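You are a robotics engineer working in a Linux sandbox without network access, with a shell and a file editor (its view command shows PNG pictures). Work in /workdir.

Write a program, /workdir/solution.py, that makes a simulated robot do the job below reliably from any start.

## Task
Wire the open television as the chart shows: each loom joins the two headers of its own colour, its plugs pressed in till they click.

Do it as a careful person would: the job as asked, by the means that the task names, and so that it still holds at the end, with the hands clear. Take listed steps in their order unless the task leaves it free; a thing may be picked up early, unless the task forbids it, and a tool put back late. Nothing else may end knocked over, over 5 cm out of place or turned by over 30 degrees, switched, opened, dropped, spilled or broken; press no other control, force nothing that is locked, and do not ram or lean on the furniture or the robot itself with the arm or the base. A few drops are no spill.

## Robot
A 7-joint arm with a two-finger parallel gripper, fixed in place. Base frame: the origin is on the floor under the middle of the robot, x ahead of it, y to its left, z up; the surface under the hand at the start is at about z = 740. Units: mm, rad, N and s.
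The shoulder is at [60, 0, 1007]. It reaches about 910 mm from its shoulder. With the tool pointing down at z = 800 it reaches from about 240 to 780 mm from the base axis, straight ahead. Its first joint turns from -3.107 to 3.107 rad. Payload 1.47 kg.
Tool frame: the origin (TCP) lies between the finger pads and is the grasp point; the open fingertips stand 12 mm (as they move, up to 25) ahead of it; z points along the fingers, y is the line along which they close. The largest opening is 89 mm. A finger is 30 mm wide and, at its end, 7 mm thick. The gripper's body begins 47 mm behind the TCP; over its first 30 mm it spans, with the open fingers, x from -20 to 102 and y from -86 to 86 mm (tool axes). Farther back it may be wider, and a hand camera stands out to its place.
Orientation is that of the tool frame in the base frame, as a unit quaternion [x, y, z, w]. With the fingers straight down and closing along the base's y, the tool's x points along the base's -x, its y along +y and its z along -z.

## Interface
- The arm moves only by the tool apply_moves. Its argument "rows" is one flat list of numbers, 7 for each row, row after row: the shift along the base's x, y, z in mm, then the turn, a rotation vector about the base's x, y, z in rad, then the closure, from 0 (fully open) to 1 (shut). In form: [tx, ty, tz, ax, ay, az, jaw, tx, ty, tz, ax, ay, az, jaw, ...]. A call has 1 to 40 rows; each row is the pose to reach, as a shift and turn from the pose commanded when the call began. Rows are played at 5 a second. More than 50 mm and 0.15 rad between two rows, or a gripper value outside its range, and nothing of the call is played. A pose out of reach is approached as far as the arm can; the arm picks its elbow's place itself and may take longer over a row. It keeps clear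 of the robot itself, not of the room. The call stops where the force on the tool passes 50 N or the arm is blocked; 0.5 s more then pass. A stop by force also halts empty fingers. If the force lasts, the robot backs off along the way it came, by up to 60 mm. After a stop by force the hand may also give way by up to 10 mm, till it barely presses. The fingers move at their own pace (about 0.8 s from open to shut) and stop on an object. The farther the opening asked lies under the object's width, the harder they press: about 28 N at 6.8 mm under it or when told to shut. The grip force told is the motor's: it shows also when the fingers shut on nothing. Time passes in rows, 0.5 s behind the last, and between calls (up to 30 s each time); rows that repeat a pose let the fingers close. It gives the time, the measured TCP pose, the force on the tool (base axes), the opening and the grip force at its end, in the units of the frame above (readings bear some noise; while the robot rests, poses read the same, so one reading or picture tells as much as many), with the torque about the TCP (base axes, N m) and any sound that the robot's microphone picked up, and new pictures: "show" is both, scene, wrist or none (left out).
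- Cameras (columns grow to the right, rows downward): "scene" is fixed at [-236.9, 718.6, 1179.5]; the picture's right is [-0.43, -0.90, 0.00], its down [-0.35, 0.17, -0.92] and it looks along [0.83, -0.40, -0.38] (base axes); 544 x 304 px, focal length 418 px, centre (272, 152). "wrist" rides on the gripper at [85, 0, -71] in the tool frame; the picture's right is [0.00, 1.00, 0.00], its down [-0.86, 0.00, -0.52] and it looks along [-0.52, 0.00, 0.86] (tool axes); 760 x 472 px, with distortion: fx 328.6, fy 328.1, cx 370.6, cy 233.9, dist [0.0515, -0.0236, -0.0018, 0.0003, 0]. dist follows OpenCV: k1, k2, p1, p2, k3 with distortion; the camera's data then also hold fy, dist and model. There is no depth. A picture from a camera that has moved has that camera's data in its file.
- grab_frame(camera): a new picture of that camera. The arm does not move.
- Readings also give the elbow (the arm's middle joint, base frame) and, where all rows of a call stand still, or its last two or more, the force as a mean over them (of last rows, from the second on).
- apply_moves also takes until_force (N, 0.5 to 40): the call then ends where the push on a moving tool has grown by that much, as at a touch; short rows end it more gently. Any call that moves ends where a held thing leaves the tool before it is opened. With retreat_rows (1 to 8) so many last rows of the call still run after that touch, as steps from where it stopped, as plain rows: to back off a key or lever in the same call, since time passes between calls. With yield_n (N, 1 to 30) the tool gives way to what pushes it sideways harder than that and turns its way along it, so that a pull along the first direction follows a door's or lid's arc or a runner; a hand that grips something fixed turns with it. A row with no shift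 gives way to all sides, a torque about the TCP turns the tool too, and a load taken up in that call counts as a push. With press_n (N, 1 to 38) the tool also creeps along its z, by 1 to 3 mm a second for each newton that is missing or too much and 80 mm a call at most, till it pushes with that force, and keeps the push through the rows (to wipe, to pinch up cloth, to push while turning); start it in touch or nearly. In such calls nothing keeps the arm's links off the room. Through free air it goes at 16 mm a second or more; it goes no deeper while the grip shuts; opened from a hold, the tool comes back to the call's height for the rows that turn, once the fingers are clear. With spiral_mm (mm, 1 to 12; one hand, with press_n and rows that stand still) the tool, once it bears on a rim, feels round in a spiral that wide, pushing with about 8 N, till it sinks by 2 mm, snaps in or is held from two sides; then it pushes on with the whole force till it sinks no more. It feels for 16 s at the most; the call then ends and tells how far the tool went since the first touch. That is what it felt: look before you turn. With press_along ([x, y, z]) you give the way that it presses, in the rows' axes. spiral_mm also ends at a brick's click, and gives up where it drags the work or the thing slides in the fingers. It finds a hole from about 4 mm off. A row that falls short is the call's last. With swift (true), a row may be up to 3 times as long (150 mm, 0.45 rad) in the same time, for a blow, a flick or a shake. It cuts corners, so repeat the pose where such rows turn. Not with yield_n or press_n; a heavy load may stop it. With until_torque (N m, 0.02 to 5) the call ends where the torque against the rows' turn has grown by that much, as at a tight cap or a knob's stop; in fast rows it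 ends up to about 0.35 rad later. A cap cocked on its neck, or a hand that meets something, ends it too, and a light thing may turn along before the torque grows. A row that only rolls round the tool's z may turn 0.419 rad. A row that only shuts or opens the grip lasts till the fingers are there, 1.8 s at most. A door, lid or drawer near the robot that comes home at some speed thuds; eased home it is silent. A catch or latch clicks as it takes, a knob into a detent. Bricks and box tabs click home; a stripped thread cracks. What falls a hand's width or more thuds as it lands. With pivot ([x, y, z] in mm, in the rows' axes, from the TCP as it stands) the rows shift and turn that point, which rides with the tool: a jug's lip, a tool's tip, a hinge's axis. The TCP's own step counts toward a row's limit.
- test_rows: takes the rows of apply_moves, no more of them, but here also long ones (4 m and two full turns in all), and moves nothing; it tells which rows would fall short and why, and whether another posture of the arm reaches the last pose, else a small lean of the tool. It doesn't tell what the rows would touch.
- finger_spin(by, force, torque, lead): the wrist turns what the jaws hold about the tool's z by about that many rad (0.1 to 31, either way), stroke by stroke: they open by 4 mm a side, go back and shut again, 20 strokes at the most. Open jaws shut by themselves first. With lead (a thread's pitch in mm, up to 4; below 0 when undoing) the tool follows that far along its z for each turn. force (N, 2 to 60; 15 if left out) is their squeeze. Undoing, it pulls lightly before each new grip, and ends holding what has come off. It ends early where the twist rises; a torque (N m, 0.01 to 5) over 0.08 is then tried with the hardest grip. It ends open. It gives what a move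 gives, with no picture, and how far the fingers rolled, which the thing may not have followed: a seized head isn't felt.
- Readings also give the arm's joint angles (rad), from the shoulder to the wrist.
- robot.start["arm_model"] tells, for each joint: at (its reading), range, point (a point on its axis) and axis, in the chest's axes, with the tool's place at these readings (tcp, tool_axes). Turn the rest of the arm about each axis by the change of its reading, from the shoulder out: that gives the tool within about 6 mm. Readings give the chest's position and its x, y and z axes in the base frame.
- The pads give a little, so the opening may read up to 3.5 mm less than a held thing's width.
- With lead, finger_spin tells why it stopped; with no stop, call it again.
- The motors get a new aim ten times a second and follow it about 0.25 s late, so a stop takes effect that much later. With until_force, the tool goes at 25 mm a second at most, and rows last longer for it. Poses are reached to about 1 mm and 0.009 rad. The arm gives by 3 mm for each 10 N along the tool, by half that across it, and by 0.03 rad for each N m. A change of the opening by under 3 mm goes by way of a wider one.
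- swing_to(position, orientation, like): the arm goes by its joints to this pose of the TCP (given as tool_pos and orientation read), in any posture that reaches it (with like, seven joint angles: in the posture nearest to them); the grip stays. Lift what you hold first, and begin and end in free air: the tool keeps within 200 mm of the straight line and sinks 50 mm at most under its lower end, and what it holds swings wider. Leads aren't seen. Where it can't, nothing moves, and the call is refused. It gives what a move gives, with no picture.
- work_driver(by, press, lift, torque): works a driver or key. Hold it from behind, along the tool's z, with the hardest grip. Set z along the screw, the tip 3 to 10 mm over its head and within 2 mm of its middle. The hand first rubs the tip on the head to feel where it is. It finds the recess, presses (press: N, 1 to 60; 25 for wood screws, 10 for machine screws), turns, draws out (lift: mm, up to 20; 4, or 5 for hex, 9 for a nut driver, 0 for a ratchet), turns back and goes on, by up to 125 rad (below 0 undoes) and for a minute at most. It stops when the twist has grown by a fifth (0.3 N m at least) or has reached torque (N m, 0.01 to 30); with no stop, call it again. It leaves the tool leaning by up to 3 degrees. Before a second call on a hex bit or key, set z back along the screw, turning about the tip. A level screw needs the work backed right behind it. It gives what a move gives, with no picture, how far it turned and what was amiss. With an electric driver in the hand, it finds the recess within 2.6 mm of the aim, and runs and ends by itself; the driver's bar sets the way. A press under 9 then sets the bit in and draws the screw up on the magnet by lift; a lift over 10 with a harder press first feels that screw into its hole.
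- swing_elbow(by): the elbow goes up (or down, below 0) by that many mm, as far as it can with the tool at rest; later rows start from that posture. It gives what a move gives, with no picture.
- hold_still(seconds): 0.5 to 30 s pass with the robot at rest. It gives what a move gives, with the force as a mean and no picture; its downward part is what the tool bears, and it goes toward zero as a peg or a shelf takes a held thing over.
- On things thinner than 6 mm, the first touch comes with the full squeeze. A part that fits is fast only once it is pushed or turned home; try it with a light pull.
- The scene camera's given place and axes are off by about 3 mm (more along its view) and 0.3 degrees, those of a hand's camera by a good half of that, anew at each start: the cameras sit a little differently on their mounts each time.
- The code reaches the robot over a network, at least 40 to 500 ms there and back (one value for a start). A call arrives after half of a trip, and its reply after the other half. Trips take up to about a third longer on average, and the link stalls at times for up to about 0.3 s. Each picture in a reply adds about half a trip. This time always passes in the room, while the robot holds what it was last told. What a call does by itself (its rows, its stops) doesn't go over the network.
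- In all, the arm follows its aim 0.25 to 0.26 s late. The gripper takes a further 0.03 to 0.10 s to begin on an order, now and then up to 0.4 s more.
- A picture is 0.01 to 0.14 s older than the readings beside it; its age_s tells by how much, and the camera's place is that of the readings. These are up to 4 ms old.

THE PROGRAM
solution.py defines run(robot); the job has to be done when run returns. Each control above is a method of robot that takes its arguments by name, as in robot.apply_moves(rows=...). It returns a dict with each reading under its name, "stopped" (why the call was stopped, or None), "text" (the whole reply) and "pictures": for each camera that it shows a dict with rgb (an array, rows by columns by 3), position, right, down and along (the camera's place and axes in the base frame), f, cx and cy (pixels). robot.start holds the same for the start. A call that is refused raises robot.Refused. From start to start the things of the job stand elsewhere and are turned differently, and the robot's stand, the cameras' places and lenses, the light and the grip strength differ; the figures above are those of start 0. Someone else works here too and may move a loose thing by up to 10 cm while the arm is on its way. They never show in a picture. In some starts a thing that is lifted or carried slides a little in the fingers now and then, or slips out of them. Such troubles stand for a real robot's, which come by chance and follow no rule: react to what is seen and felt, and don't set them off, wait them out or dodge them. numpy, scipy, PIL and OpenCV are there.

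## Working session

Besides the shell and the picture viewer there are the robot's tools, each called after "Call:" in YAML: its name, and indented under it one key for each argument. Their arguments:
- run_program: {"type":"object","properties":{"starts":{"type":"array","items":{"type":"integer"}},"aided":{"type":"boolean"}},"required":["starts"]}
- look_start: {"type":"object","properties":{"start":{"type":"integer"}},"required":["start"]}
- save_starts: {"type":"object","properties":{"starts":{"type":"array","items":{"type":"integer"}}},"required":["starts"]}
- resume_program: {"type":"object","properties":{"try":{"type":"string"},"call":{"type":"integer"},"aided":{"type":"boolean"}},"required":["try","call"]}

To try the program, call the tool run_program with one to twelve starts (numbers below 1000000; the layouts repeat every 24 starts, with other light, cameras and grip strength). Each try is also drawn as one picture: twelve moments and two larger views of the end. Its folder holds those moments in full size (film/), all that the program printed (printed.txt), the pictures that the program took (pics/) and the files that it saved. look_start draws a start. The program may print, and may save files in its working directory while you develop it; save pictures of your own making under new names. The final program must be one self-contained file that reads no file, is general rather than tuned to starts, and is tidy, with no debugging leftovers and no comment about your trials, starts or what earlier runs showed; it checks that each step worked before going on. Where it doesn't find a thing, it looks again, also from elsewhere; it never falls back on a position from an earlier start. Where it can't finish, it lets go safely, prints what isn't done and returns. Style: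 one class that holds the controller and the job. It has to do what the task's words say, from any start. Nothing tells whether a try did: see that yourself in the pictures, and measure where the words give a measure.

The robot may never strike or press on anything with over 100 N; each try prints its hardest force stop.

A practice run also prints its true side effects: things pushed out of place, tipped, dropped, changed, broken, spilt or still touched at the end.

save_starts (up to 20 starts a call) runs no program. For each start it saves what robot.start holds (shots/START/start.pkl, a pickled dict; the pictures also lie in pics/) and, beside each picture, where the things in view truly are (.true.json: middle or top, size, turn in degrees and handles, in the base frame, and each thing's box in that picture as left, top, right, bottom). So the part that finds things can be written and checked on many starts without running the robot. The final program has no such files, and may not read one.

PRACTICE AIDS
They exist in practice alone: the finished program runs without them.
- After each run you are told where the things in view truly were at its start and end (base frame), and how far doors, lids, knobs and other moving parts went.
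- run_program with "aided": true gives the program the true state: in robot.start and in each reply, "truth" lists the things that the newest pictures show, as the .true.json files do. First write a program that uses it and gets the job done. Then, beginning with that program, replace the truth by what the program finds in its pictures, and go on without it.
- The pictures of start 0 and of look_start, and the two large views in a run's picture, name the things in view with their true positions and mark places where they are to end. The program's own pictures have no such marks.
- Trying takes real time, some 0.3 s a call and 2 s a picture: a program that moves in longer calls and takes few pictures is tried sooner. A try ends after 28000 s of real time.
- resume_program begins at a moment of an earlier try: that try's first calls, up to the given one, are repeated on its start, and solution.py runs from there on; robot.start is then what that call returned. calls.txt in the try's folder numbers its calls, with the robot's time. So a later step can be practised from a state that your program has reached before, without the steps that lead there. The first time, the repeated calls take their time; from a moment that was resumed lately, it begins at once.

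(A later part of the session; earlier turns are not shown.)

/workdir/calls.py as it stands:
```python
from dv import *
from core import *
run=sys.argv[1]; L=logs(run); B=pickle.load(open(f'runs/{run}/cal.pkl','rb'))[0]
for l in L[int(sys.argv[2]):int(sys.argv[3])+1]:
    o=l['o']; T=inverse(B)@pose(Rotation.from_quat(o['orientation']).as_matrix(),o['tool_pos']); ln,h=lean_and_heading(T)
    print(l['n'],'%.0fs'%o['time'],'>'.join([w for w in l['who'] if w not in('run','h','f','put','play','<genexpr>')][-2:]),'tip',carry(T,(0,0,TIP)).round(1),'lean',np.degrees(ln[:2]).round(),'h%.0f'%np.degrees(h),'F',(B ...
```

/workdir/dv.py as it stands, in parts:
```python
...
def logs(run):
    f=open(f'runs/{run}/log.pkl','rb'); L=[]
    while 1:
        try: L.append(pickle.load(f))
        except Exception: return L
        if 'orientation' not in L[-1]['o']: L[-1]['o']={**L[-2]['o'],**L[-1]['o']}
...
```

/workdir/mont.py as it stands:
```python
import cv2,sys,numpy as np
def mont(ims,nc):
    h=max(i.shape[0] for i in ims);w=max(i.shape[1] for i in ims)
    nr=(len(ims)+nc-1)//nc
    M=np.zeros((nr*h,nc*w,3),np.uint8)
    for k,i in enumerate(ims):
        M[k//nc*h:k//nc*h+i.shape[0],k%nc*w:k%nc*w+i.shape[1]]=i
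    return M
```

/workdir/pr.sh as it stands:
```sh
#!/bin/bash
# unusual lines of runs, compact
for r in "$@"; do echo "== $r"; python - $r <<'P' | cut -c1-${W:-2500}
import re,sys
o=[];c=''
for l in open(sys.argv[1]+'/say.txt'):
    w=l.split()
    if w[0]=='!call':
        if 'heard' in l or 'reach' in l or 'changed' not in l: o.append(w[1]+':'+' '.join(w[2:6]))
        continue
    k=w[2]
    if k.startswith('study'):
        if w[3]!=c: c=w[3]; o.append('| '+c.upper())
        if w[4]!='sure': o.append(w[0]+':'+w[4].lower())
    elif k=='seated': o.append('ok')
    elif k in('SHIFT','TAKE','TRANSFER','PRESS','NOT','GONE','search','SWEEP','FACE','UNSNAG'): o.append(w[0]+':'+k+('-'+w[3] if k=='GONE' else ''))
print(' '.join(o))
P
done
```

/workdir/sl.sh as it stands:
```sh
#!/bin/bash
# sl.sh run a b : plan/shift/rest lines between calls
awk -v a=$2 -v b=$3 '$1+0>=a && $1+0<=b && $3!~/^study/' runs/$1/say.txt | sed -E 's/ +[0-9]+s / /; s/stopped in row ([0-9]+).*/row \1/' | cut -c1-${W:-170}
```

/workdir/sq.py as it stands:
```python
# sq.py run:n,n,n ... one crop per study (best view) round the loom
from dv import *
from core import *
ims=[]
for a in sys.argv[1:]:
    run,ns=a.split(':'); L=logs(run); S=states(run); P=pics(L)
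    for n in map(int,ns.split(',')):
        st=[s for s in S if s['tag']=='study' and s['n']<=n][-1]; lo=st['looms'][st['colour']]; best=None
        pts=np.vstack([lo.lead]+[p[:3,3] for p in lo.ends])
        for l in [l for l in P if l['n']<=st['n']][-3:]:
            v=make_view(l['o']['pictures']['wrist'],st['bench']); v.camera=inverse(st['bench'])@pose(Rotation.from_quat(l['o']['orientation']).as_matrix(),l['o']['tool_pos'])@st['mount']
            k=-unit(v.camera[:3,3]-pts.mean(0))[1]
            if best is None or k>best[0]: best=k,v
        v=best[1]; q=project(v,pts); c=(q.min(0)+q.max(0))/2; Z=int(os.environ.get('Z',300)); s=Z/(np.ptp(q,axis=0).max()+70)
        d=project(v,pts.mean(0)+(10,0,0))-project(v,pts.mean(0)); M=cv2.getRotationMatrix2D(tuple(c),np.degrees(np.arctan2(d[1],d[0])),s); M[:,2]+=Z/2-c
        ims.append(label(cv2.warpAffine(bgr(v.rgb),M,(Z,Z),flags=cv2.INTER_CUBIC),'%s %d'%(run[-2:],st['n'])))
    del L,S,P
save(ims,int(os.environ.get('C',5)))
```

Call:
run_program:
  starts: [139,163,122,146,97,99,100,105,107,108,109,110]

```text
start 139: the program ran to its end; ended at 2025 s after 566 calls; force stops 0; side effects: none; picture: runs/022_start139/film.png
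truly, at the start (base frame, mm): white loom middle [334.0, 460.0, 754.0]; white loom plug middle [287.0, 434.0, 757.0], turned -12.0 degrees; white loom plug middle [342.0, 449.0, 757.0], turned 24.0 degrees; red loom middle [804.0, 43.0, 754.0]; red loom plug middle [775.0, 49.0, 757.0], turned 103.0 degrees; red loom plug middle [830.0, 6.0, 757.0], turned -104.0 degrees; blue loom middle [267.0, 486.0, 755.0]; blue loom plug middle [258.0, 390.0, 757.0], turned -23.0 degrees; blue loom plug middle [262.0, 543.0, 757.0], turned 28.0 degrees; green loom middle [617.0, -157.0, 744.0]; green loom plug middle [557.0, -83.0, 750.0], turned 99.0 degrees; green loom plug middle [710.0, -194.0, 750.0], turned 175.0 degrees; yellow loom middle [190.0, 543.0, 755.0]; orange loom middle [823.0, 118.0, 756.0]; orange loom plug middle [827.0, 98.0, 757.0], turned 57.0 degrees; orange loom plug middle [851.0, 220.0, 750.0], turned 139.0 degrees
truly, at the end (base frame, mm): white loom middle [459.0, 249.0, 773.0]; white loom plug middle [433.0, 283.0, 777.0], turned 136.0 degrees; white loom plug middle [506.0, 225.0, 777.0], turned 134.0 degrees; red loom middle [472.0, 379.0, 784.0]; red loom plug middle [451.0, 426.0, 777.0], turned 139.0 degrees; red loom plug middle [473.0, 322.0, 777.0], turned -46.0 degrees; blue loom middle [555.0, 290.0, 780.0]; blue loom plug middle [542.0, 335.0, 777.0], turned -47.0 degrees; blue loom plug middle [549.0, 252.0, 777.0], turned -47.0 degrees; green loom middle [417.0, 212.0, 776.0]; green loom plug middle [499.0, 175.0, 777.0], turned 133.0 degrees; green loom plug middle [365.0, 251.0, 777.0], turned 131.0 degrees; yellow loom middle [502.0, 109.0, 779.0]; yellow loom plug middle [573.0, 158.0, 777.0], turned 139.0 degrees; yellow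 loom plug middle [475.0, 140.0, 777.0], turned 139.0 degrees; orange loom middle [500.0, 156.0, 783.0]
SEATED 12 at 2025.0
real 3423 s, in calls 2831 s, cpu 376

start 163: the program ran to its end; ended at 1406 s after 409 calls; force stops 0; side effects: none; picture: runs/022_start163/film.png
truly, at the start (base frame, mm): white loom middle [334.0, 460.0, 754.0]; white loom plug middle [287.0, 434.0, 757.0], turned -12.0 degrees; white loom plug middle [342.0, 449.0, 757.0], turned 24.0 degrees; red loom middle [804.0, 43.0, 754.0]; blue loom middle [267.0, 486.0, 755.0]; blue loom plug middle [258.0, 390.0, 757.0], turned -23.0 degrees; blue loom plug middle [262.0, 543.0, 757.0], turned 28.0 degrees; green loom middle [617.0, -157.0, 744.0]; green loom plug middle [557.0, -83.0, 750.0], turned 99.0 degrees; green loom plug middle [710.0, -194.0, 750.0], turned 175.0 degrees; yellow loom middle [190.0, 543.0, 755.0]; yellow loom plug middle [215.0, 486.0, 757.0], turned 70.0 degrees; yellow loom plug middle [243.0, 544.0, 757.0], turned 40.0 degrees; orange loom middle [823.0, 118.0, 756.0]; orange loom plug middle [827.0, 98.0, 757.0], turned 57.0 degrees; orange loom plug middle [851.0, 220.0, 750.0], turned 139.0 degrees
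truly, at the end (base frame, mm): white loom middle [458.0, 249.0, 772.0]; white loom plug middle [434.0, 283.0, 777.0], turned 136.0 degrees; white loom plug middle [506.0, 225.0, 777.0], turned 133.0 degrees; red loom middle [472.0, 375.0, 796.0]; red loom plug middle [451.0, 426.0, 777.0], turned 135.0 degrees; red loom plug middle [473.0, 323.0, 777.0], turned -46.0 degrees; blue loom middle [531.0, 267.0, 775.0]; blue loom plug middle [542.0, 336.0, 777.0], turned 135.0 degrees; blue loom plug middle [550.0, 252.0, 777.0], turned -46.0 degrees; green loom middle [423.0, 234.0, 770.0]; green loom plug middle [499.0, 176.0, 777.0], turned -46.0 degrees; green loom plug middle [366.0, 251.0, 777.0], turned 135.0 degrees; yellow loom middle [502.0, 110.0, 779.0]; yellow loom plug middle [475.0, 140.0, 777.0], turned 137.0 degrees; orange loom middle [504.0, 149.0, 784.0]; orange loom plug middle [421.0, 197.0, 777.0], turned 136.0 degrees
SEATED 12 at 1406.1
real 2672 s, in calls 1971 s, cpu 280

start 122: the program ran to its end; ended at 1317 s after 373 calls; force stops 0; side effects: none; picture: runs/022_start122/film.png
truly, at the start (base frame, mm): white loom middle [320.0, 468.0, 760.0]; white loom plug middle [318.0, 390.0, 757.0], turned 92.0 degrees; white loom plug middle [322.0, 546.0, 757.0], turned -87.0 degrees; red loom middle [667.0, 65.0, 765.0]; red loom plug middle [667.0, 33.0, 757.0], turned 66.0 degrees; red loom plug middle [699.0, 100.0, 757.0], turned 129.0 degrees; blue loom middle [284.0, 522.0, 756.0]; blue loom plug middle [267.0, 441.0, 757.0], turned 52.0 degrees; blue loom plug middle [273.0, 596.0, 757.0], turned -101.0 degrees; green loom middle [802.0, 36.0, 753.0]; green loom plug middle [811.0, 51.0, 757.0], turned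 134.0 degrees; green loom plug middle [845.0, -4.0, 757.0], turned 135.0 degrees; yellow loom middle [251.0, 527.0, 754.0]; orange loom middle [798.0, -16.0, 753.0]; orange loom plug middle [742.0, -91.0, 757.0], turned -125.0 degrees; orange loom plug middle [793.0, 70.0, 757.0], turned 64.0 degrees
truly, at the end (base frame, mm): white loom middle [475.0, 262.0, 783.0]; white loom plug middle [458.0, 280.0, 777.0], turned 133.0 degrees; white loom plug middle [530.0, 222.0, 777.0], turned 135.0 degrees; red loom middle [507.0, 388.0, 783.0]; red loom plug middle [477.0, 423.0, 777.0], turned -50.0 degrees; red loom plug middle [498.0, 320.0, 777.0], turned -41.0 degrees; blue loom middle [576.0, 293.0, 776.0]; blue loom plug middle [574.0, 248.0, 777.0], turned 133.0 degrees; blue loom plug middle [567.0, 332.0, 777.0], turned -47.0 degrees; green loom middle [475.0, 207.0, 782.0]; green loom plug middle [390.0, 250.0, 777.0], turned -46.0 degrees; green loom plug middle [522.0, 173.0, 777.0], turned 130.0 degrees; yellow loom middle [547.0, 118.0, 779.0]; yellow loom plug middle [597.0, 154.0, 777.0], turned 131.0 degrees; yellow loom plug middle [498.0, 138.0, 777.0], turned -47.0 degrees; orange loom middle [523.0, 164.0, 778.0]
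SEATED 12 at 1317.1
real 2539 s, in calls 1815 s, cpu 291

start 146: the program ran to its end; ended at 1201 s after 340 calls; force stops 0; side effects: none; picture: runs/022_start146/film.png
truly, at the start (base frame, mm): white loom middle [320.0, 468.0, 760.0]; white loom plug middle [318.0, 390.0, 757.0], turned 92.0 degrees; white loom plug middle [322.0, 546.0, 757.0], turned -87.0 degrees; red loom middle [667.0, 65.0, 765.0]; red loom plug middle [667.0, 33.0, 757.0], turned 66.0 degrees; red loom plug middle [699.0, 100.0, 757.0], turned 129.0 degrees; blue loom middle [284.0, 522.0, 756.0]; blue loom plug middle [267.0, 441.0, 757.0], turned 52.0 degrees; blue loom plug middle [273.0, 596.0, 757.0], turned -101.0 degrees; green loom middle [802.0, 36.0, 753.0]; green loom plug middle [811.0, 51.0, 757.0], turned 134.0 degrees; green loom plug middle [845.0, -4.0, 757.0], turned 135.0 degrees; yellow loom middle [251.0, 527.0, 754.0]; orange loom middle [798.0, -16.0, 753.0]; orange loom plug middle [742.0, -91.0, 757.0], turned -125.0 degrees; orange loom plug middle [793.0, 70.0, 757.0], turned 64.0 degrees
truly, at the end (base frame, mm): white loom middle [495.0, 259.0, 777.0]; white loom plug middle [458.0, 280.0, 777.0], turned -45.0 degrees; white loom plug middle [530.0, 222.0, 777.0], turned 136.0 degrees; red loom middle [508.0, 388.0, 784.0]; red loom plug middle [477.0, 423.0, 777.0], turned -50.0 degrees; blue loom middle [576.0, 293.0, 776.0]; blue loom plug middle [574.0, 248.0, 777.0], turned 133.0 degrees; blue loom plug middle [567.0, 332.0, 777.0], turned -47.0 degrees; green loom middle [466.0, 202.0, 781.0]; green loom plug middle [390.0, 250.0, 777.0], turned -45.0 degrees; green loom plug middle [522.0, 173.0, 777.0], turned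 134.0 degrees; yellow loom middle [547.0, 118.0, 780.0]; yellow loom plug middle [597.0, 154.0, 777.0], turned 132.0 degrees; yellow loom plug middle [498.0, 137.0, 777.0], turned -47.0 degrees; orange loom middle [533.0, 166.0, 781.0]; orange loom plug middle [445.0, 194.0, 777.0], turned 137.0 degrees
SEATED 12 at 1201.0
real 2428 s, in calls 1987 s, cpu 247

start 97: the program ran to its end; ended at 1141 s after 324 calls; force stops 0; side effects: none; picture: runs/022_start97/film.png
truly, at the start (base frame, mm): white loom middle [474.0, 84.0, 755.0]; white loom plug middle [461.0, 104.0, 757.0], turned 145.0 degrees; white loom plug middle [509.0, 76.0, 757.0], turned -1.0 degrees; red loom middle [525.0, -421.0, 755.0]; red loom plug middle [446.0, -449.0, 757.0], turned -116.0 degrees; red loom plug middle [525.0, -371.0, 757.0], turned -80.0 degrees; blue loom middle [486.0, 165.0, 753.0]; blue loom plug middle [448.0, 123.0, 757.0], turned 77.0 degrees; blue loom plug middle [520.0, 199.0, 757.0], turned -79.0 degrees; green loom middle [493.0, -536.0, 753.0]; green loom plug middle [420.0, -518.0, 757.0], turned 136.0 degrees; green loom plug middle [540.0, -494.0, 757.0], turned -87.0 degrees; yellow loom middle [505.0, 243.0, 754.0]; yellow loom plug middle [445.0, 191.0, 757.0], turned 8.0 degrees; yellow loom plug middle [525.0, 269.0, 757.0], turned -69.0 degrees; orange loom middle [478.0, -541.0, 754.0]
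truly, at the end (base frame, mm): white loom middle [481.0, -146.0, 774.0]; white loom plug middle [482.0, -193.0, 777.0], turned -88.0 degrees; white loom plug middle [472.0, -101.0, 777.0], turned 92.0 degrees; red loom middle [599.0, -61.0, 771.0]; red loom plug middle [528.0, -101.0, 777.0], turned -93.0 degrees; red loom plug middle [585.0, -12.0, 777.0], turned -86.0 degrees; blue loom middle [554.0, -168.0, 772.0]; blue loom plug middle [532.0, -205.0, 777.0], turned 92.0 degrees; blue loom plug middle [586.0, -140.0, 777.0], turned -88.0 degrees; green loom middle [432.0, -130.0, 776.0]; green loom plug middle [442.0, -223.0, 777.0], turned -88.0 degrees; green loom plug middle [401.0, -75.0, 777.0], turned 89.0 degrees; yellow loom middle [415.0, -241.0, 773.0]; yellow loom plug middle [483.0, -288.0, 777.0], turned 91.0 degrees; yellow loom plug middle [400.0, -231.0, 777.0], turned 90.0 degrees; orange loom middle [468.0, -218.0, 778.0]
SEATED 12 at 1141.2
real 2246 s, in calls 1549 s, cpu 253

start 99: the program ran to its end; ended at 1215 s after 345 calls; force stops 0; side effects: none; picture: runs/022_start99/film.png
truly, at the start (base frame, mm): white loom middle [268.0, 489.0, 754.0]; white loom plug middle [222.0, 437.0, 757.0], turned 94.0 degrees; white loom plug middle [313.0, 518.0, 760.0], turned -100.0 degrees; red loom middle [477.0, 87.0, 748.0]; red loom plug middle [389.0, 144.0, 750.0], turned -145.0 degrees; red loom plug middle [551.0, 28.0, 751.0], turned -17.0 degrees; blue loom middle [285.0, 600.0, 761.0]; blue loom plug middle [268.0, 511.0, 757.0], turned -72.0 degrees; blue loom plug middle [273.0, 667.0, 757.0], turned -17.0 degrees; green loom middle [806.0, 149.0, 762.0]; green loom plug middle [870.0, 110.0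, 757.0], turned 85.0 degrees; green loom plug middle [792.0, 199.0, 757.0], turned -88.0 degrees; yellow loom middle [169.0, 470.0, 754.0]; yellow loom plug middle [166.0, 428.0, 751.0], turned -75.0 degrees; yellow loom plug middle [204.0, 473.0, 758.0], turned 71.0 degrees; orange loom middle [686.0, 20.0, 754.0]
truly, at the end (base frame, mm): white loom middle [480.0, 331.0, 773.0]; white loom plug middle [529.0, 294.0, 777.0], turned 136.0 degrees; white loom plug middle [458.0, 353.0, 777.0], turned -45.0 degrees; red loom middle [505.0, 476.0, 779.0]; red loom plug middle [477.0, 495.0, 777.0], turned -47.0 degrees; red loom plug middle [497.0, 392.0, 777.0], turned -45.0 degrees; blue loom middle [582.0, 342.0, 784.0]; blue loom plug middle [573.0, 321.0, 777.0], turned 135.0 degrees; blue loom plug middle [567.0, 404.0, 777.0], turned -45.0 degrees; green loom middle [442.0, 272.0, 777.0]; green loom plug middle [522.0, 245.0, 777.0], turned 131.0 degrees; green loom plug middle [389.0, 322.0, 777.0], turned -47.0 degrees; yellow loom middle [532.0, 191.0, 780.0]; yellow loom plug middle [498.0, 209.0, 777.0], turned 134.0 degrees; yellow loom plug middle [596.0, 226.0, 777.0], turned 133.0 degrees; orange loom middle [512.0, 229.0, 776.0]
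SEATED 12 at 1214.7
real 2370 s, in calls 1635 s, cpu 267

start 100: the program ran to its end; ended at 1186 s after 336 calls; force stops 0; side effects: none; picture: runs/022_start100/film.png
truly, at the start (base frame, mm): white loom middle [379.0, 578.0, 756.0]; white loom plug middle [323.0, 541.0, 757.0], turned -43.0 degrees; white loom plug middle [347.0, 600.0, 757.0], turned -78.0 degrees; red loom middle [708.0, 148.0, 755.0]; red loom plug middle [693.0, 86.0, 757.0], turned 53.0 degrees; red loom plug middle [734.0, 206.0, 757.0], turned -127.0 degrees; blue loom middle [432.0, 572.0, 761.0]; blue loom plug middle [335.0, 578.0, 757.0], turned -123.0 degrees; blue loom plug middle [507.0, 602.0, 757.0], turned -158.0 degrees; green loom middle [752.0, 133.0, 753.0]; green loom plug middle [724.0, 19.0, 757.0], turned -59.0 degrees; yellow loom middle [236.0, 611.0, 754.0]; orange loom middle [622.0, 74.0, 753.0]; orange loom plug middle [609.0, 48.0, 751.0], turned 9.0 degrees; orange loom plug middle [594.0, 90.0, 757.0], turned 99.0 degrees
truly, at the end (base frame, mm): white loom middle [540.0, 372.0, 786.0]; white loom plug middle [476.0, 393.0, 777.0], turned -47.0 degrees; white loom plug middle [548.0, 335.0, 777.0], turned -43.0 degrees; red loom middle [505.0, 485.0, 776.0]; red loom plug middle [494.0, 536.0, 777.0], turned -50.0 degrees; red loom plug middle [515.0, 433.0, 777.0], turned 130.0 degrees; blue loom middle [624.0, 422.0, 771.0]; blue loom plug middle [592.0, 362.0, 777.0], turned -47.0 degrees; blue loom plug middle [584.0, 445.0, 777.0], turned -43.0 degrees; green loom middle [490.0, 366.0, 780.0]; green loom plug middle [407.0, 362.0, 777.0], turned -46.0 degrees; green loom plug middle [541.0, 285.0, 777.0], turned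 -46.0 degrees; yellow loom middle [539.0, 228.0, 776.0]; yellow loom plug middle [517.0, 250.0, 777.0], turned 135.0 degrees; orange loom middle [568.0, 320.0, 778.0]; orange loom plug middle [462.0, 307.0, 777.0], turned -43.0 degrees
SEATED 12 at 1186.3
real 2326 s, in calls 1653 s, cpu 249

start 105: the program ran to its end; ended at 1275 s after 346 calls; force stops 0; side effects: none; picture: runs/022_start105/film.png
truly, at the start (base frame, mm): white loom middle [362.0, 128.0, 756.0]; white loom plug middle [390.0, 202.0, 757.0], turned -151.0 degrees; white loom plug middle [349.0, 107.0, 758.0], turned -175.0 degrees; red loom middle [427.0, -448.0, 755.0]; red loom plug middle [401.0, -479.0, 757.0], turned 87.0 degrees; blue loom middle [463.0, 149.0, 755.0]; blue loom plug middle [450.0, 121.0, 757.0], turned 103.0 degrees; blue loom plug middle [520.0, 199.0, 757.0], turned -177.0 degrees; green loom middle [462.0, -529.0, 754.0]; green loom plug middle [376.0, -549.0, 757.0], turned 177.0 degrees; green loom plug middle [550.0, -441.0, 757.0], turned 151.0 degrees; yellow loom middle [456.0, 195.0, 755.0]; yellow loom plug middle [477.0, 162.0, 758.0], turned 89.0 degrees; yellow loom plug middle [524.0, 219.0, 757.0], turned 133.0 degrees; orange loom middle [464.0, -514.0, 755.0]; open television middle [485.0, -160.0, 763.0], turned -90.0 degrees
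truly, at the end (base frame, mm): white loom middle [481.0, -173.0, 776.0]; white loom plug middle [464.0, -108.0, 777.0], turned -92.0 degrees; white loom plug middle [474.0, -201.0, 777.0], turned -90.0 degrees; red loom middle [591.0, -74.0, 771.0]; red loom plug middle [578.0, -20.0, 777.0], turned -86.0 degrees; red loom plug middle [520.0, -108.0, 777.0], turned -87.0 degrees; blue loom middle [565.0, -192.0, 779.0]; blue loom plug middle [524.0, -212.0, 777.0], turned -91.0 degrees; blue loom plug middle [578.0, -148.0, 777.0], turned -92.0 degrees; green loom middle [426.0, -155.0, 779.0]; green loom plug middle [394.0, -82.0, 777.0], turned 91.0 degrees; green loom plug middle [434.0, -230.0, 777.0], turned -87.0 degrees; yellow loom middle [418.0, -280.0, 785.0]; yellow loom plug middle [474.0, -295.0, 777.0], turned 95.0 degrees; yellow loom plug middle [392.0, -239.0, 777.0], turned -90.0 degrees; orange loom middle [493.0, -207.0, 780.0]
SEATED 12 at 1275.1
real 2460 s, in calls 2016 s, cpu 237

start 107: the program ran to its end; ended at 1161 s after 330 calls; force stops 0; side effects: none; picture: runs/022_start107/film.png
truly, at the start (base frame, mm): white loom middle [158.0, 578.0, 754.0]; white loom plug middle [146.0, 576.0, 757.0], turned 98.0 degrees; white loom plug middle [170.0, 635.0, 757.0], turned -122.0 degrees; red loom middle [536.0, 181.0, 754.0]; red loom plug middle [516.0, 122.0, 757.0], turned -114.0 degrees; red loom plug middle [557.0, 241.0, 757.0], turned 74.0 degrees; blue loom middle [110.0, 641.0, 756.0]; blue loom plug middle [127.0, 581.0, 757.0], turned -13.0 degrees; blue loom plug middle [151.0, 640.0, 757.0], turned 66.0 degrees; green loom middle [548.0, -52.0, 745.0]; green loom plug middle [603.0, -27.0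, 751.0], turned -118.0 degrees; green loom plug middle [494.0, 1.0, 750.0], turned 130.0 degrees; yellow loom middle [40.0, 510.0, 754.0]; yellow loom plug middle [64.0, 430.0, 750.0], turned 7.0 degrees; orange loom middle [635.0, 217.0, 754.0]; orange loom plug middle [695.0, 307.0, 750.0], turned 86.0 degrees
truly, at the end (base frame, mm): white loom middle [313.0, 406.0, 780.0]; white loom plug middle [299.0, 429.0, 777.0], turned -44.0 degrees; white loom plug middle [371.0, 371.0, 777.0], turned 133.0 degrees; red loom middle [312.0, 517.0, 776.0]; red loom plug middle [338.0, 469.0, 777.0], turned -48.0 degrees; red loom plug middle [317.0, 572.0, 777.0], turned 130.0 degrees; blue loom middle [429.0, 442.0, 774.0]; blue loom plug middle [407.0, 481.0, 777.0], turned 137.0 degrees; blue loom plug middle [414.0, 398.0, 777.0], turned -46.0 degrees; green loom middle [271.0, 323.0, 763.0]; green loom plug middle [364.0, 321.0, 777.0], turned 136.0 degrees; green loom plug middle [230.0, 398.0, 777.0], turned 133.0 degrees; yellow loom middle [406.0, 285.0, 775.0]; yellow loom plug middle [438.0, 304.0, 777.0], turned 135.0 degrees; yellow loom plug middle [339.0, 286.0, 777.0], turned -48.0 degrees; orange loom middle [356.0, 320.0, 775.0]
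SEATED 12 at 1161.3
real 2376 s, in calls 1688 s, cpu 245

start 108: the program ran to its end; ended at 1120 s after 312 calls; force stops 0; side effects: none; picture: runs/022_start108/film.png
truly, at the start (base frame, mm): white loom middle [349.0, 433.0, 753.0]; white loom plug middle [323.0, 399.0, 757.0], turned -160.0 degrees; white loom plug middle [347.0, 458.0, 757.0], turned 46.0 degrees; red loom middle [855.0, -79.0, 752.0]; red loom plug middle [883.0, -40.0, 757.0], turned -113.0 degrees; red loom plug middle [834.0, -65.0, 757.0], turned 92.0 degrees; blue loom middle [188.0, 531.0, 750.0]; blue loom plug middle [207.0, 574.0, 753.0], turned -30.0 degrees; blue loom plug middle [188.0, 486.0, 758.0], turned 180.0 degrees; green loom middle [756.0, -37.0, 752.0]; green loom plug middle [725.0, -122.0, 757.0], turned -160.0 degrees; green loom plug middle [774.0, 76.0, 757.0], turned -116.0 degrees; yellow loom middle [283.0, 585.0, 753.0]; yellow loom plug middle [267.0, 558.0, 757.0], turned 146.0 degrees; yellow loom plug middle [262.0, 644.0, 751.0], turned -63.0 degrees; orange loom middle [727.0, -75.0, 754.0]
truly, at the end (base frame, mm): white loom middle [505.0, 241.0, 776.0]; white loom plug middle [548.0, 193.0, 777.0], turned -45.0 degrees; white loom plug middle [475.0, 252.0, 777.0], turned 134.0 degrees; red loom middle [520.0, 333.0, 777.0]; red loom plug middle [494.0, 394.0, 777.0], turned -49.0 degrees; red loom plug middle [515.0, 291.0, 777.0], turned 137.0 degrees; blue loom middle [589.0, 246.0, 773.0]; blue loom plug middle [585.0, 304.0, 777.0], turned 133.0 degrees; blue loom plug middle [592.0, 220.0, 777.0], turned -46.0 degrees; green loom middle [486.0, 172.0, 772.0]; green loom plug middle [541.0, 144.0, 777.0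], turned -45.0 degrees; green loom plug middle [408.0, 220.0, 777.0], turned -44.0 degrees; yellow loom middle [573.0, 101.0, 777.0]; yellow loom plug middle [517.0, 109.0, 777.0], turned 136.0 degrees; yellow loom plug middle [615.0, 126.0, 777.0], turned -48.0 degrees; orange loom middle [556.0, 146.0, 773.0]
SEATED 12 at 1120.0
real 2268 s, in calls 1586 s, cpu 254

start 109: the program ran to its end; ended at 1233 s after 318 calls; force stops 0; side effects: none; picture: runs/022_start109/film.png
truly, at the start (base frame, mm): white loom middle [328.0, 531.0, 754.0]; white loom plug middle [288.0, 505.0, 757.0], turned -159.0 degrees; white loom plug middle [312.0, 565.0, 757.0], turned -29.0 degrees; red loom middle [808.0, 81.0, 753.0]; red loom plug middle [876.0, 92.0, 761.0], turned -123.0 degrees; blue loom middle [102.0, 487.0, 750.0]; blue loom plug middle [91.0, 560.0, 757.0], turned 113.0 degrees; blue loom plug middle [170.0, 446.0, 757.0], turned 120.0 degrees; green loom middle [690.0, 29.0, 760.0]; green loom plug middle [640.0, -51.0, 750.0], turned -75.0 degrees; yellow loom middle [374.0, 571.0, 753.0]; yellow loom plug middle [409.0, 637.0, 757.0], turned -117.0 degrees; yellow loom plug middle [365.0, 510.0, 757.0], turned 164.0 degrees; orange loom middle [771.0, 73.0, 757.0]; orange loom plug middle [793.0, 140.0, 757.0], turned -156.0 degrees; open television middle [491.0, 336.0, 763.0], turned -45.0 degrees
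truly, at the end (base frame, mm): white loom middle [482.0, 309.0, 776.0]; white loom plug middle [440.0, 357.0, 777.0], turned 136.0 degrees; white loom plug middle [512.0, 300.0, 777.0], turned -47.0 degrees; red loom middle [454.0, 453.0, 778.0]; red loom plug middle [480.0, 397.0, 777.0], turned -44.0 degrees; red loom plug middle [458.0, 501.0, 777.0], turned -46.0 degrees; blue loom middle [588.0, 394.0, 772.0]; blue loom plug middle [556.0, 326.0, 777.0], turned -47.0 degrees; blue loom plug middle [549.0, 410.0, 777.0], turned -43.0 degrees; green loom middle [472.0, 327.0, 787.0]; green loom plug middle [372.0, 327.0, 777.0], turned -44.0 degrees; green loom plug middle [505.0, 250.0, 777.0], turned -46.0 degrees; yellow loom middle [541.0, 202.0, 779.0]; yellow loom plug middle [481.0, 215.0, 777.0], turned -44.0 degrees; yellow loom plug middle [579.0, 233.0, 777.0], turned -49.0 degrees; orange loom middle [516.0, 279.0, 783.0]
SEATED 12 at 1232.8
real 2370 s, in calls 1694 s, cpu 234

start 110: the program did not end by itself; ended at 927 s after 256 calls; force stops 0; side effects: none; picture: runs/022_start110/film.png
truly, at the start (base frame, mm): white loom middle [212.0, 744.0, 754.0]; white loom plug middle [151.0, 787.0, 750.0], turned -120.0 degrees; white loom plug middle [276.0, 775.0, 757.0], turned 132.0 degrees; red loom middle [603.0, 192.0, 753.0]; red loom plug middle [597.0, 175.0, 757.0], turned -137.0 degrees; red loom plug middle [601.0, 199.0, 757.0], turned -81.0 degrees; blue loom middle [214.0, 618.0, 753.0]; blue loom plug middle [197.0, 581.0, 757.0], turned -115.0 degrees; blue loom plug middle [222.0, 640.0, 757.0], turned -118.0 degrees; green loom middle [649.0, 155.0, 753.0]; green loom plug middle [618.0, 54.0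, 757.0], turned -40.0 degrees; green loom plug middle [665.0, 254.0, 757.0], turned 177.0 degrees; yellow loom middle [69.0, 615.0, 757.0]; yellow loom plug middle [38.0, 704.0, 750.0], turned -151.0 degrees; orange loom middle [592.0, 265.0, 755.0]; orange loom plug middle [655.0, 225.0, 757.0], turned 86.0 degrees
truly, at the end (base frame, mm): white loom middle [374.0, 366.0, 783.0]; white loom plug middle [369.0, 428.0, 777.0], turned 134.0 degrees; white loom plug middle [441.0, 370.0, 777.0], turned 135.0 degrees; red loom middle [388.0, 513.0, 775.0]; blue loom middle [495.0, 463.0, 774.0]; blue loom plug middle [478.0, 481.0, 777.0], turned 136.0 degrees; blue loom plug middle [485.0, 397.0, 777.0], turned -47.0 degrees; green loom middle [366.0, 381.0, 773.0]; green loom plug middle [301.0, 397.0, 777.0], turned -45.0 degrees; green loom plug middle [434.0, 321.0, 777.0], turned 133.0 degrees; yellow loom middle [488.0, 286.0, 782.0]; yellow loom plug middle [508.0, 303.0, 777.0], turned -45.0 degrees; yellow loom plug middle [409.0, 285.0, 778.0], turned -46.0 degrees; orange loom middle [430.0, 297.0, 783.0]; orange loom plug middle [542.0, 343.0, 777.0], turned 133.0 degrees; orange loom plug middle [356.0, 342.0, 777.0], turned 138.0 degrees
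```

```bash
cd /workdir; rm -rf src_v6; cp -r src src_v6; ls -la runs/022_start110; cat runs/022_start110/printed.txt | tail; tail -5 runs/022_start110/calls.txt | cut -c1-250; tail -8 runs/022_start110/say.txt; df -h /workdir | tail -1; du -sh runs; ./pr.sh runs/022_*
```

```text
total 101936
drwxr-xr-x  4 agent agent      4096 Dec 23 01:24 .
drwxr-xr-x 91 agent agent      4096 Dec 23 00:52 ..
-rw-r--r--  1 agent agent       600 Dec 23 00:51 cal.pkl
-rw-r--r--  1 agent agent      5990 Jan  1  1970 calls.txt
drwxr-xr-x  2 agent agent      4096 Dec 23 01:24 film
-rw-r--r--  1 agent agent   1557208 Jan  1  1970 film.png
-rw-r--r--  1 agent agent 102163474 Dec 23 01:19 log.pkl
drwxr-xr-x  2 agent agent     12288 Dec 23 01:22 pics
-rw-r--r--  1 agent agent         0 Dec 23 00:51 printed.txt
-rw-r--r--  1 agent agent      4164 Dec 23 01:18 say.txt
-rw-r--r--  1 agent agent     97541 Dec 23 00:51 solution.py
-rw-r--r--  1 agent agent    503488 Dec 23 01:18 state.pkl
252 914.3 s apply_moves
253 916.6 s apply_moves
254 922.4 s apply_moves
255 924.4 s apply_moves
256 927.4 s apply_moves
 228  839s seated
 231  847s study white sure 1.74 (-21 -150 17 y54 t27)
 231  847s plan (-21 -150 17 y54 t27) -> (40 -12 37 y180 t0) cost 3.3 risk 0.7 pitch 7 shift -0 depth 3.0 open 7 lean 19 q7 1.8>-0.0 
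 242  881s in [-0.2  1.  -0.8] 
 244  888s seated
 247  895s study white sure 1.78 
 250  907s signs yellow (135 -12 37 y0 t0) [0.19 0.28]
 250  907s signs orange (0 -92 37 y180 t0) [0.11 0.28]
/dev/vda        252G   16G   66G  20% /
15G	runs
== runs/022_start100
16:search | RED ok | GREEN | RED 46:TAKE 53:SHIFT 67:FACE ok | YELLOW ok ok | BLUE ok | WHITE | BLUE ok | WHITE ok ok | GREEN ok ok | ORANGE ok 260:FACE ok
== runs/022_start105
13:search | RED ok ok | BLUE ok | YELLOW | BLUE ok 93:unsure | YELLOW ok 114:FACE ok | WHITE ok ok | GREEN ok | ORANGE | GREEN 205:TRANSFER 215:SHIFT 229:FACE ok | ORANGE ok ok
== runs/022_start107
38:search | BLUE ok | WHITE | BLUE ok | RED ok ok | YELLOW ok ok | WHITE ok ok | GREEN ok ok | ORANGE ok ok
== runs/022_start108
12:search | YELLOW ok ok | BLUE ok ok | WHITE ok ok | RED ok ok | ORANGE ok | GREEN | ORANGE ok | GREEN ok 229:unsure 237:unsure ok
== runs/022_start109
28:search | BLUE ok ok | WHITE ok ok | YELLOW ok ok | GREEN ok | ORANGE | GREEN ok | RED ok | ORANGE | RED ok | ORANGE ok ok
== runs/022_start110
12:search | YELLOW ok ok | ORANGE ok | GREEN | RED | ORANGE ok | GREEN ok ok | BLUE ok ok | RED ok ok | WHITE 210:FACE 219:SWEEP ok ok
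== runs/022_start122
32:search | RED ok ok | YELLOW ok | BLUE | WHITE | YELLOW ok | BLUE ok ok | WHITE ok ok | GREEN 198:unsure 214:UNSNAG ok | ORANGE 222:unsure | GREEN 230:unsure | ORANGE ok ok | GREEN 270:SHIFT 284:SHIFT ok
== runs/022_start139
39:search | YELLOW ok | BLUE | YELLOW ok | BLUE 98:UNSNAG ok ok | WHITE ok ok | GREEN ok 186:TRANSFER 203:TRANSFER 219:TRANSFER 228:SHIFT 242:SHIFT 256:FACE ok | RED ok | ORANGE 297:lost 303:search | RED 308:SHIFT 323:SHIFT | ORANGE 340:FACE ok 370:TRANSFER 379:SHIFT 400:TAKE 407:SHIFT 429:SWEEP ok | RED 444:SHIFT 458:FACE 465:['stopped in row 8: 465:TRANSFER 474:FACE 485:PRESS 493:FACE 500:SWEEP ok
== runs/022_start146
15:search | RED ok ok | YELLOW ok | BLUE | WHITE | YELLOW ok | BLUE ok ok | WHITE ok 155:FACE ok | GREEN 193:UNSNAG ok | ORANGE | GREEN 206:unsure | ORANGE ok 227:SHIFT 255:UNSNAG ok | GREEN 261:FACE ok 282:unsure
== runs/022_start163
29:search | YELLOW ok | BLUE | YELLOW ok | WHITE ok ok | GREEN ok ok | BLUE | GREEN | BLUE ok ok | RED ok | ORANGE | RED | ORANGE 225:FACE ok ok | RED 265:SHIFT 271:TRANSFER 281:SHIFT 287:TRANSFER 291:UNSNAG 296:SHIFT 310:SHIFT 316:TRANSFER 324:SHIFT ok
== runs/022_start97
38:search | RED ok ok | YELLOW ok ok | BLUE ok | WHITE | BLUE ok | WHITE ok ok | GREEN ok | ORANGE | GREEN ok | ORANGE ok ok
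== runs/022_start99
28:search | RED ok 54:TAKE 61:SHIFT 72:UNSNAG ok | YELLOW ok | WHITE | YELLOW ok | GREEN ok ok | ORANGE ok ok | BLUE ok | WHITE | BLUE 234:FACE ok | WHITE ok ok
```

```bash
cd /workdir && for a in "139 95 98" "122 211 214" "146 190 193" "146 252 255" "163 288 291" "99 68 72"; do set -- $a; echo "-- $a"; ./py calls.py 022_start$1 $2 $3 | cut -c1-170; done; ./sl.sh 022_start139 160 260; ./py calls.py 022_start139 185 188; Z=250 ./py sq.py 022_start139:180,197,213,228,242 022_start163:265,281,296,310,324
```

```text
-- 139 95 98
95 388s insert>press_down tip [52.5 37.8 36.2] lean [ 1. -1.] h91 F [-3.  -7.5 23.7] op 24.0 q7 -0.4   
96 390s let_go>grip_to tip [52.3 37.6 36.7] lean [ 1. -1.] h91 F [-0.6 -0.4  0.2] op 30.7 q7 -0.4   
97 392s let_go>move tip [51.  34.9 35.2] lean [ 1. -1.] h91 F [0.5 0.6 2.1] op 31.1 q7 -0.4  stopped in row 2: the force on 
98 396s let_go>move tip [ 49.3  34.9 117.3] lean [0. 1.] h91 F [0.2 0.1 0.3] op 31.0 q7 -0.4   
-- 122 211 214
211 780s insert>press_down tip [ 70.1 -47.2  41.3] lean [24. -0.] h-90 F [-3.9 -6.  23.3] op 13.9 q7 1.7   
212 782s let_go>grip_to tip [ 70.1 -47.4  40.5] lean [24. -0.] h-90 F [-0.1  0.1 -0.2] op 21.1 q7 1.7   
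213 784s let_go>move tip [ 69.3 -55.5  44.4] lean [23. -0.] h-90 F [ 0.8  2.3 -0.2] op 21.2 q7 1.8  stopped in row 2: the force on 
214 788s let_go>move tip [ 68.3 -58.1 117. ] lean [14. -0.] h-90 F [0.3 0.4 0.3] op 21.1 q7 2.5   
-- 146 190 193
190 719s insert>press_down tip [ 70.6 -47.5  39.9] lean [24. -1.] h-90 F [-1.5 -2.1 22.7] op 14.0 q7 1.9   
191 722s let_go>grip_to tip [ 70.6 -47.5  40.8] lean [24. -1.] h-90 F [-0.4  0.3 -0.8] op 21.2 q7 1.9   
192 723s let_go>move tip [ 69.6 -54.5  38.3] lean [23. -0.] h-90 F [1.2 2.3 0.8] op 21.2 q7 1.9  stopped in row 2: the force on 
193 728s let_go>move tip [ 69.9 -56.6 118.3] lean [14.  0.] h-90 F [ 0.7 -1.1 -0.1] op 21.2 q7 2.5   
-- 146 252 255
252 948s insert>press_down tip [130.5  37.   36.1] lean [25. -0.] h91 F [-2.2 -2.6 21. ] op 17.8 q7 -1.2   
253 950s let_go>grip_to tip [130.4  36.9  36.2] lean [25. -0.] h91 F [-0.1  0.1 -0.9] op 24.9 q7 -1.2   
254 952s let_go>move tip [129.4  30.1  33.1] lean [24. -0.] h91 F [-0.3 -0.9  0. ] op 25.1 q7 -1.1  stopped in row 2: the force on 
255 957s let_go>move tip [129.2  30.1 114.3] lean [15.  0.] h90 F [-0.9 -0.2  0.4] op 24.8 q7 -0.7   
-- 163 288 291
288 1083s set_down>move tip [-0.8 91.3 73. ] lean [19. 21.] h121 F [-0.8 -0.6  2.2] op 2.8 q7 -1.4  stopped in row 7: the force on 
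289 1084s let_go>grip_to tip [-1.7 90.2 72.4] lean [19. 21.] h121 F [ 1.1  0.1 -1.1] op 10.8 q7 -1.4   
290 1086s let_go>move tip [ 2.5 82.5 89.2] lean [19. 21.] h121 F [-2.3 -0.6 -1.7] op 10.9 q7 -1.4  stopped in row 3: the force on 
291 1091s let_go>move tip [-15.2  78.7 148. ] lean [ 7. 15.] h156 F [-1.   0.4 -0.1] op 45.0 q7 -1.6   
-- 99 68 72
68 275s carry_through>move tip [-206.2   15.8   77.6] lean [ 9. 34.] h16 F [ 0.6  1.3 -0.5] op 2.9 q7 0.5   
69 278s set_down>move tip [-206.4   17.1   21.7] lean [ 9. 34.] h16 F [ 1.8 -0.5  2.6] op 2.9 q7 0.4   
70 279s let_go>grip_to tip [-208.1   17.    21.4] lean [ 9. 34.] h15 F [-2.3  1.5  2.8] op 10.5 q7 0.4   
71 280s let_go>move tip [-206.9   15.    22.8] lean [ 9. 35.] h16 F [-1.3 -0.9  1.7] op 10.9 q7 0.4  stopped in row 2: the force on 
72 284s let_go>move tip [-204.2   16.6   97. ] lean [-5. 17.] h18 F [-0.2  0.8 -0.3] op 10.9 q7 0.8   
 160 plan (480 -165 10 y-142 t3) -> (-78 -92 37 y180 t0) cost 1.5 risk 0.0 pitch -0 shift 0 depth 3.0 open 7 lean 3 q7 -1.8>-0.1 land (-248 1 17 y108 t0) 0.2 pull 0.00
 173 in [ 0.3  2.1 -2. ] 
 175 seated
 179 plan (-227 -31 18 y73 t11) -> (70 -52 37 y0 t0) cost 1.5 risk 0.3 pitch 0 shift 0 depth 3.0 open 7 lean 11 q7 -0.9>-0.4 
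 186 TRANSFER FAILED 14.0 row 19
 186 REST (-230 -28 18 y73 t0)
 196 plan (-234 -26 18 y71 t18) -> (70 -52 37 y0 t0) cost 6.5 risk 2.3 pitch 0 shift 3 depth 3.0 open 7 lean 18 q7 -0.8>-0.4 
 203 TRANSFER FAILED 14.5 row 19
 203 REST (-238 -24 18 y72 t0)
 212 plan (-240 -22 18 y78 t17) -> (70 -52 37 y0 t0) cost 10.4 risk 3.7 pitch 0 shift 3 depth 3.0 open 7 lean 17 q7 -1.0>-0.4 
 219 TRANSFER FAILED 13.9 row 19
 219 REST (-243 -21 18 y79 t0)
 228 SHIFT green (-246 -15 17 y91 t32) risk 4.7 at 48 lean 13
 233 REST (-273 -45 19 y153 t22)
 242 SHIFT green (-264 -55 15 y138 t72) risk 4.5 at 30 lean 15
 247 REST (-243 12 19 y110 t34)
 256 plan (-249 -1 17 y125 t61) -> (70 -52 37 y180 t0) cost 18.1 risk 7.3 pitch 30 shift 1 depth -5.6 open 7 lean 35 q7 -0.4>-2.4 
 256 FACE green phi 30 shift 3 depth -3 area 15
185 717s take>grip_to tip [-227.7  -29.8   18.2] lean [ -7. -10.] h163 F [0.  0.6 0.2] op 14.0 q7 -0.5   
186 725s carry_through>move tip [-131.    46.5   94. ] lean [-5. -7.] h139 F [ 0.6 -2.1 -1.1] op 14.0 q7 -0.4  stopped in row 19: the force o 
187 733s carry_through>move tip [-230.7  -25.    78.5] lean [0. 0.] h163 F [-0.8 -0.3 -0.9] op 14.0 q7 -0.7   
188 736s set_down>move tip [-230.9  -27.1   18.2] lean [0. 0.] h163 F [0.  0.3 0.3] op 14.0 q7 -0.6  stopped in row 13: the force o 
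```

View /workdir/v/a.png

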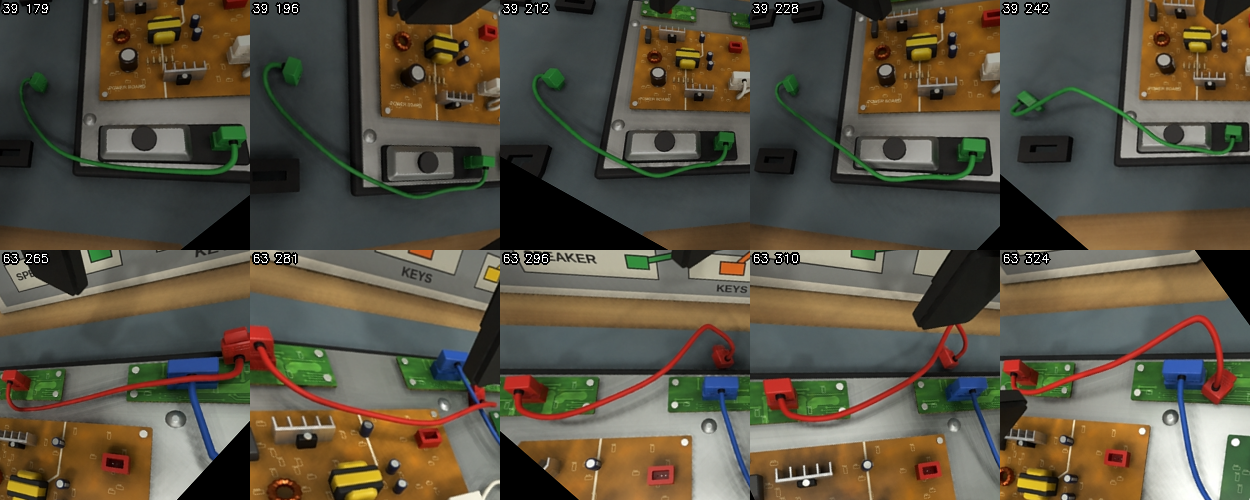

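```bash
cd /workdir && cat > /tmp/m.py <<'E'
from dv import *
from core import *
for run in ('022_start108','022_start146'):
    L=logs(run); k=0
    for i,l in enumerate(L[:-3]):
        if 'press_down' in l['who'] or ('spiral_mm' in l['kw'] and 'grip_to' in L[i+1]['who']):
            j=i+2 if 'grip_to' in L[i+1]['who'] else i+1
            e=np.array(L[j]['o']['tool_pos'])-L[j-1]['o']['tool_pos']-np.array(L[j]['kw']['rows'][-7:-4])
            if j==i+2 or k<1: print(i,l['who'][-5][:8],'F',l['o']['wrist_force'],'open-move',(np.array(L[j-1]['o']['tool_pos'])-l['o']['tool_pos']).round(1),'offset',e.round(1),bool(L[j]['o']['stopped'])); k+=j==i+1
print(L[i if 0 else [i for i,l in enumerate(L) if 'press_down' in l['who']][0]]['o']['text'][:900])
E
./py /tmp/m.py
```

```text
28 insert F [-3.5, -0.3, 23.1] open-move [-0.2  0.2 -1. ] offset [ -3.8  -1.5 -15.9] False
44 insert F [-4.2, -0.9, 23.3] open-move [-0.1  0.  -0.7] offset [ -2.6  -1.1 -10.3] False
65 insert F [-3.2, -0.8, 22.0] open-move [-0.2  0.2 -0.6] offset [ -5.2  -2.4 -14.1] False
81 insert F [-3.6, -2.0, 23.2] open-move [-0.2  0.1 -1. ] offset [ -3.6  -2.5 -16.1] False
102 insert F [-4.6, -2.2, 23.1] open-move [0.2 0.  0.1] offset [ -3.9  -2.9 -12.4] False
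118 insert F [-4.8, -2.2, 22.6] open-move [ 0.   0.1 -0.9] offset [ -4.6  -0.7 -12.7] False
141 insert F [-5.0, -3.1, 23.3] open-move [-0.4  0.  -0.7] offset [ -3.5  -2.  -12.5] False
158 insert F [-1.9, -1.8, 22.6] open-move [0.  0.  0.2] offset [ -3.9  -3.5 -16. ] False
179 insert F [-4.8, 1.1, 23.6] open-move [-0.1  0.1 -1. ] offset [ -3.   -1.4 -11.4] False
198 insert F [-3.7, -0.7, 22.4] open-move [ 0.2  0.2 -0.7] offset [ -5.3  -1.  -16. ] False
219 insert F [-4.8, -1.3, 22.8] open-move [-0.1  0.   0.3] offset [ -3.9  -1.9 -13.6] False
253 insert F [-3.7, -1.9, 22.7] open-move [-0.1 -0.1  0.3] offset [ -4.4  -3.1 -11.8] False
264 press_on F [-2.5, -3.1, 16.5] open-move [0. 0. 0.] offset [-1.  -3.2 -6.3] False
31 insert F [-4.0, -3.2, 22.9] open-move [-0.1 -0.1  0.3] offset [ -4.2  -4.6 -16.6] False
47 insert F [-3.6, -2.1, 22.9] open-move [ 0.1  0.  -0.7] offset [ -4.2  -3.4 -14.1] False
69 insert F [-6.1, -0.7, 23.8] open-move [0.  0.  0.3] offset [ -4.5  -0.5 -15.3] False
92 insert F [-4.8, -1.9, 21.7] open-move [-0.1  0.   0.3] offset [ -4.3  -1.8 -12.5] False
113 insert F [-3.6, -1.3, 24.1] open-move [0.  0.  0.1] offset [ -4.3  -4.  -15.3] False
129 insert F [-3.6, -2.7, 23.1] open-move [ 0.   0.  -0.9] offset [ -4.3  -3.2 -15.9] False
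150 insert F [-3.9, -1.9, 22.7] open-move [ 0.   0.  -0.9] offset [ -3.7  -1.9 -11.9] False
165 h F [-0.1, -0.6, -0.2] open-move [0. 0. 0.] offset [-0.2 -0.4 -0.3] False
170 press_on F [-2.1, -1.7, 16.9] open-move [0. 0. 0.] offset [-4.1 -3.1 -9.4] False
190 insert F [-2.6, -0.4, 22.7] open-move [0.  0.  0.9] offset [  1.9   3.1 -80.2] True
222 insert F [-6.3, -2.5, 25.4] open-move [ 0.  -0.1 -0.8] offset [ -3.6  -2.2 -11. ] False
252 insert F [-3.4, -0.3, 21.0] open-move [-0.1  0.   0.1] offset [  2.3   3.8 -80.5] True
271 h F [0.0, -0.2, 0.5] open-move [0. 0. 0.] offset [ 0.1 -0.2 -0.7] False
time: 135.0
tool_pos: [472.7, 418.9, 801.6]
orientation: [0.924, 0.381, 0.017, -0.008]
wrist_force: [-4.0, -3.2, 22.9]
mean force: [-2.98, -2.89, 17.72]
torque: [0.0, -0.03, 0.0]
opening: 13.9
grasp_force: 28.5
joint angles: [0.791, 0.569, 0.002, 1.766, 0.0, 0.77, 0.009]
elbow: [203.1, 146.9, 1225.8]
joints allow a turn about the tool's z of: [3.665, -3.665]
chest position: [-0.4, -0.3, 1007.2]
chest axes: [[1.0, 0.0, 0.0004], [0.0, 1.0, 0.0004], [-0.0004, -0.0004, 1.0]]
```

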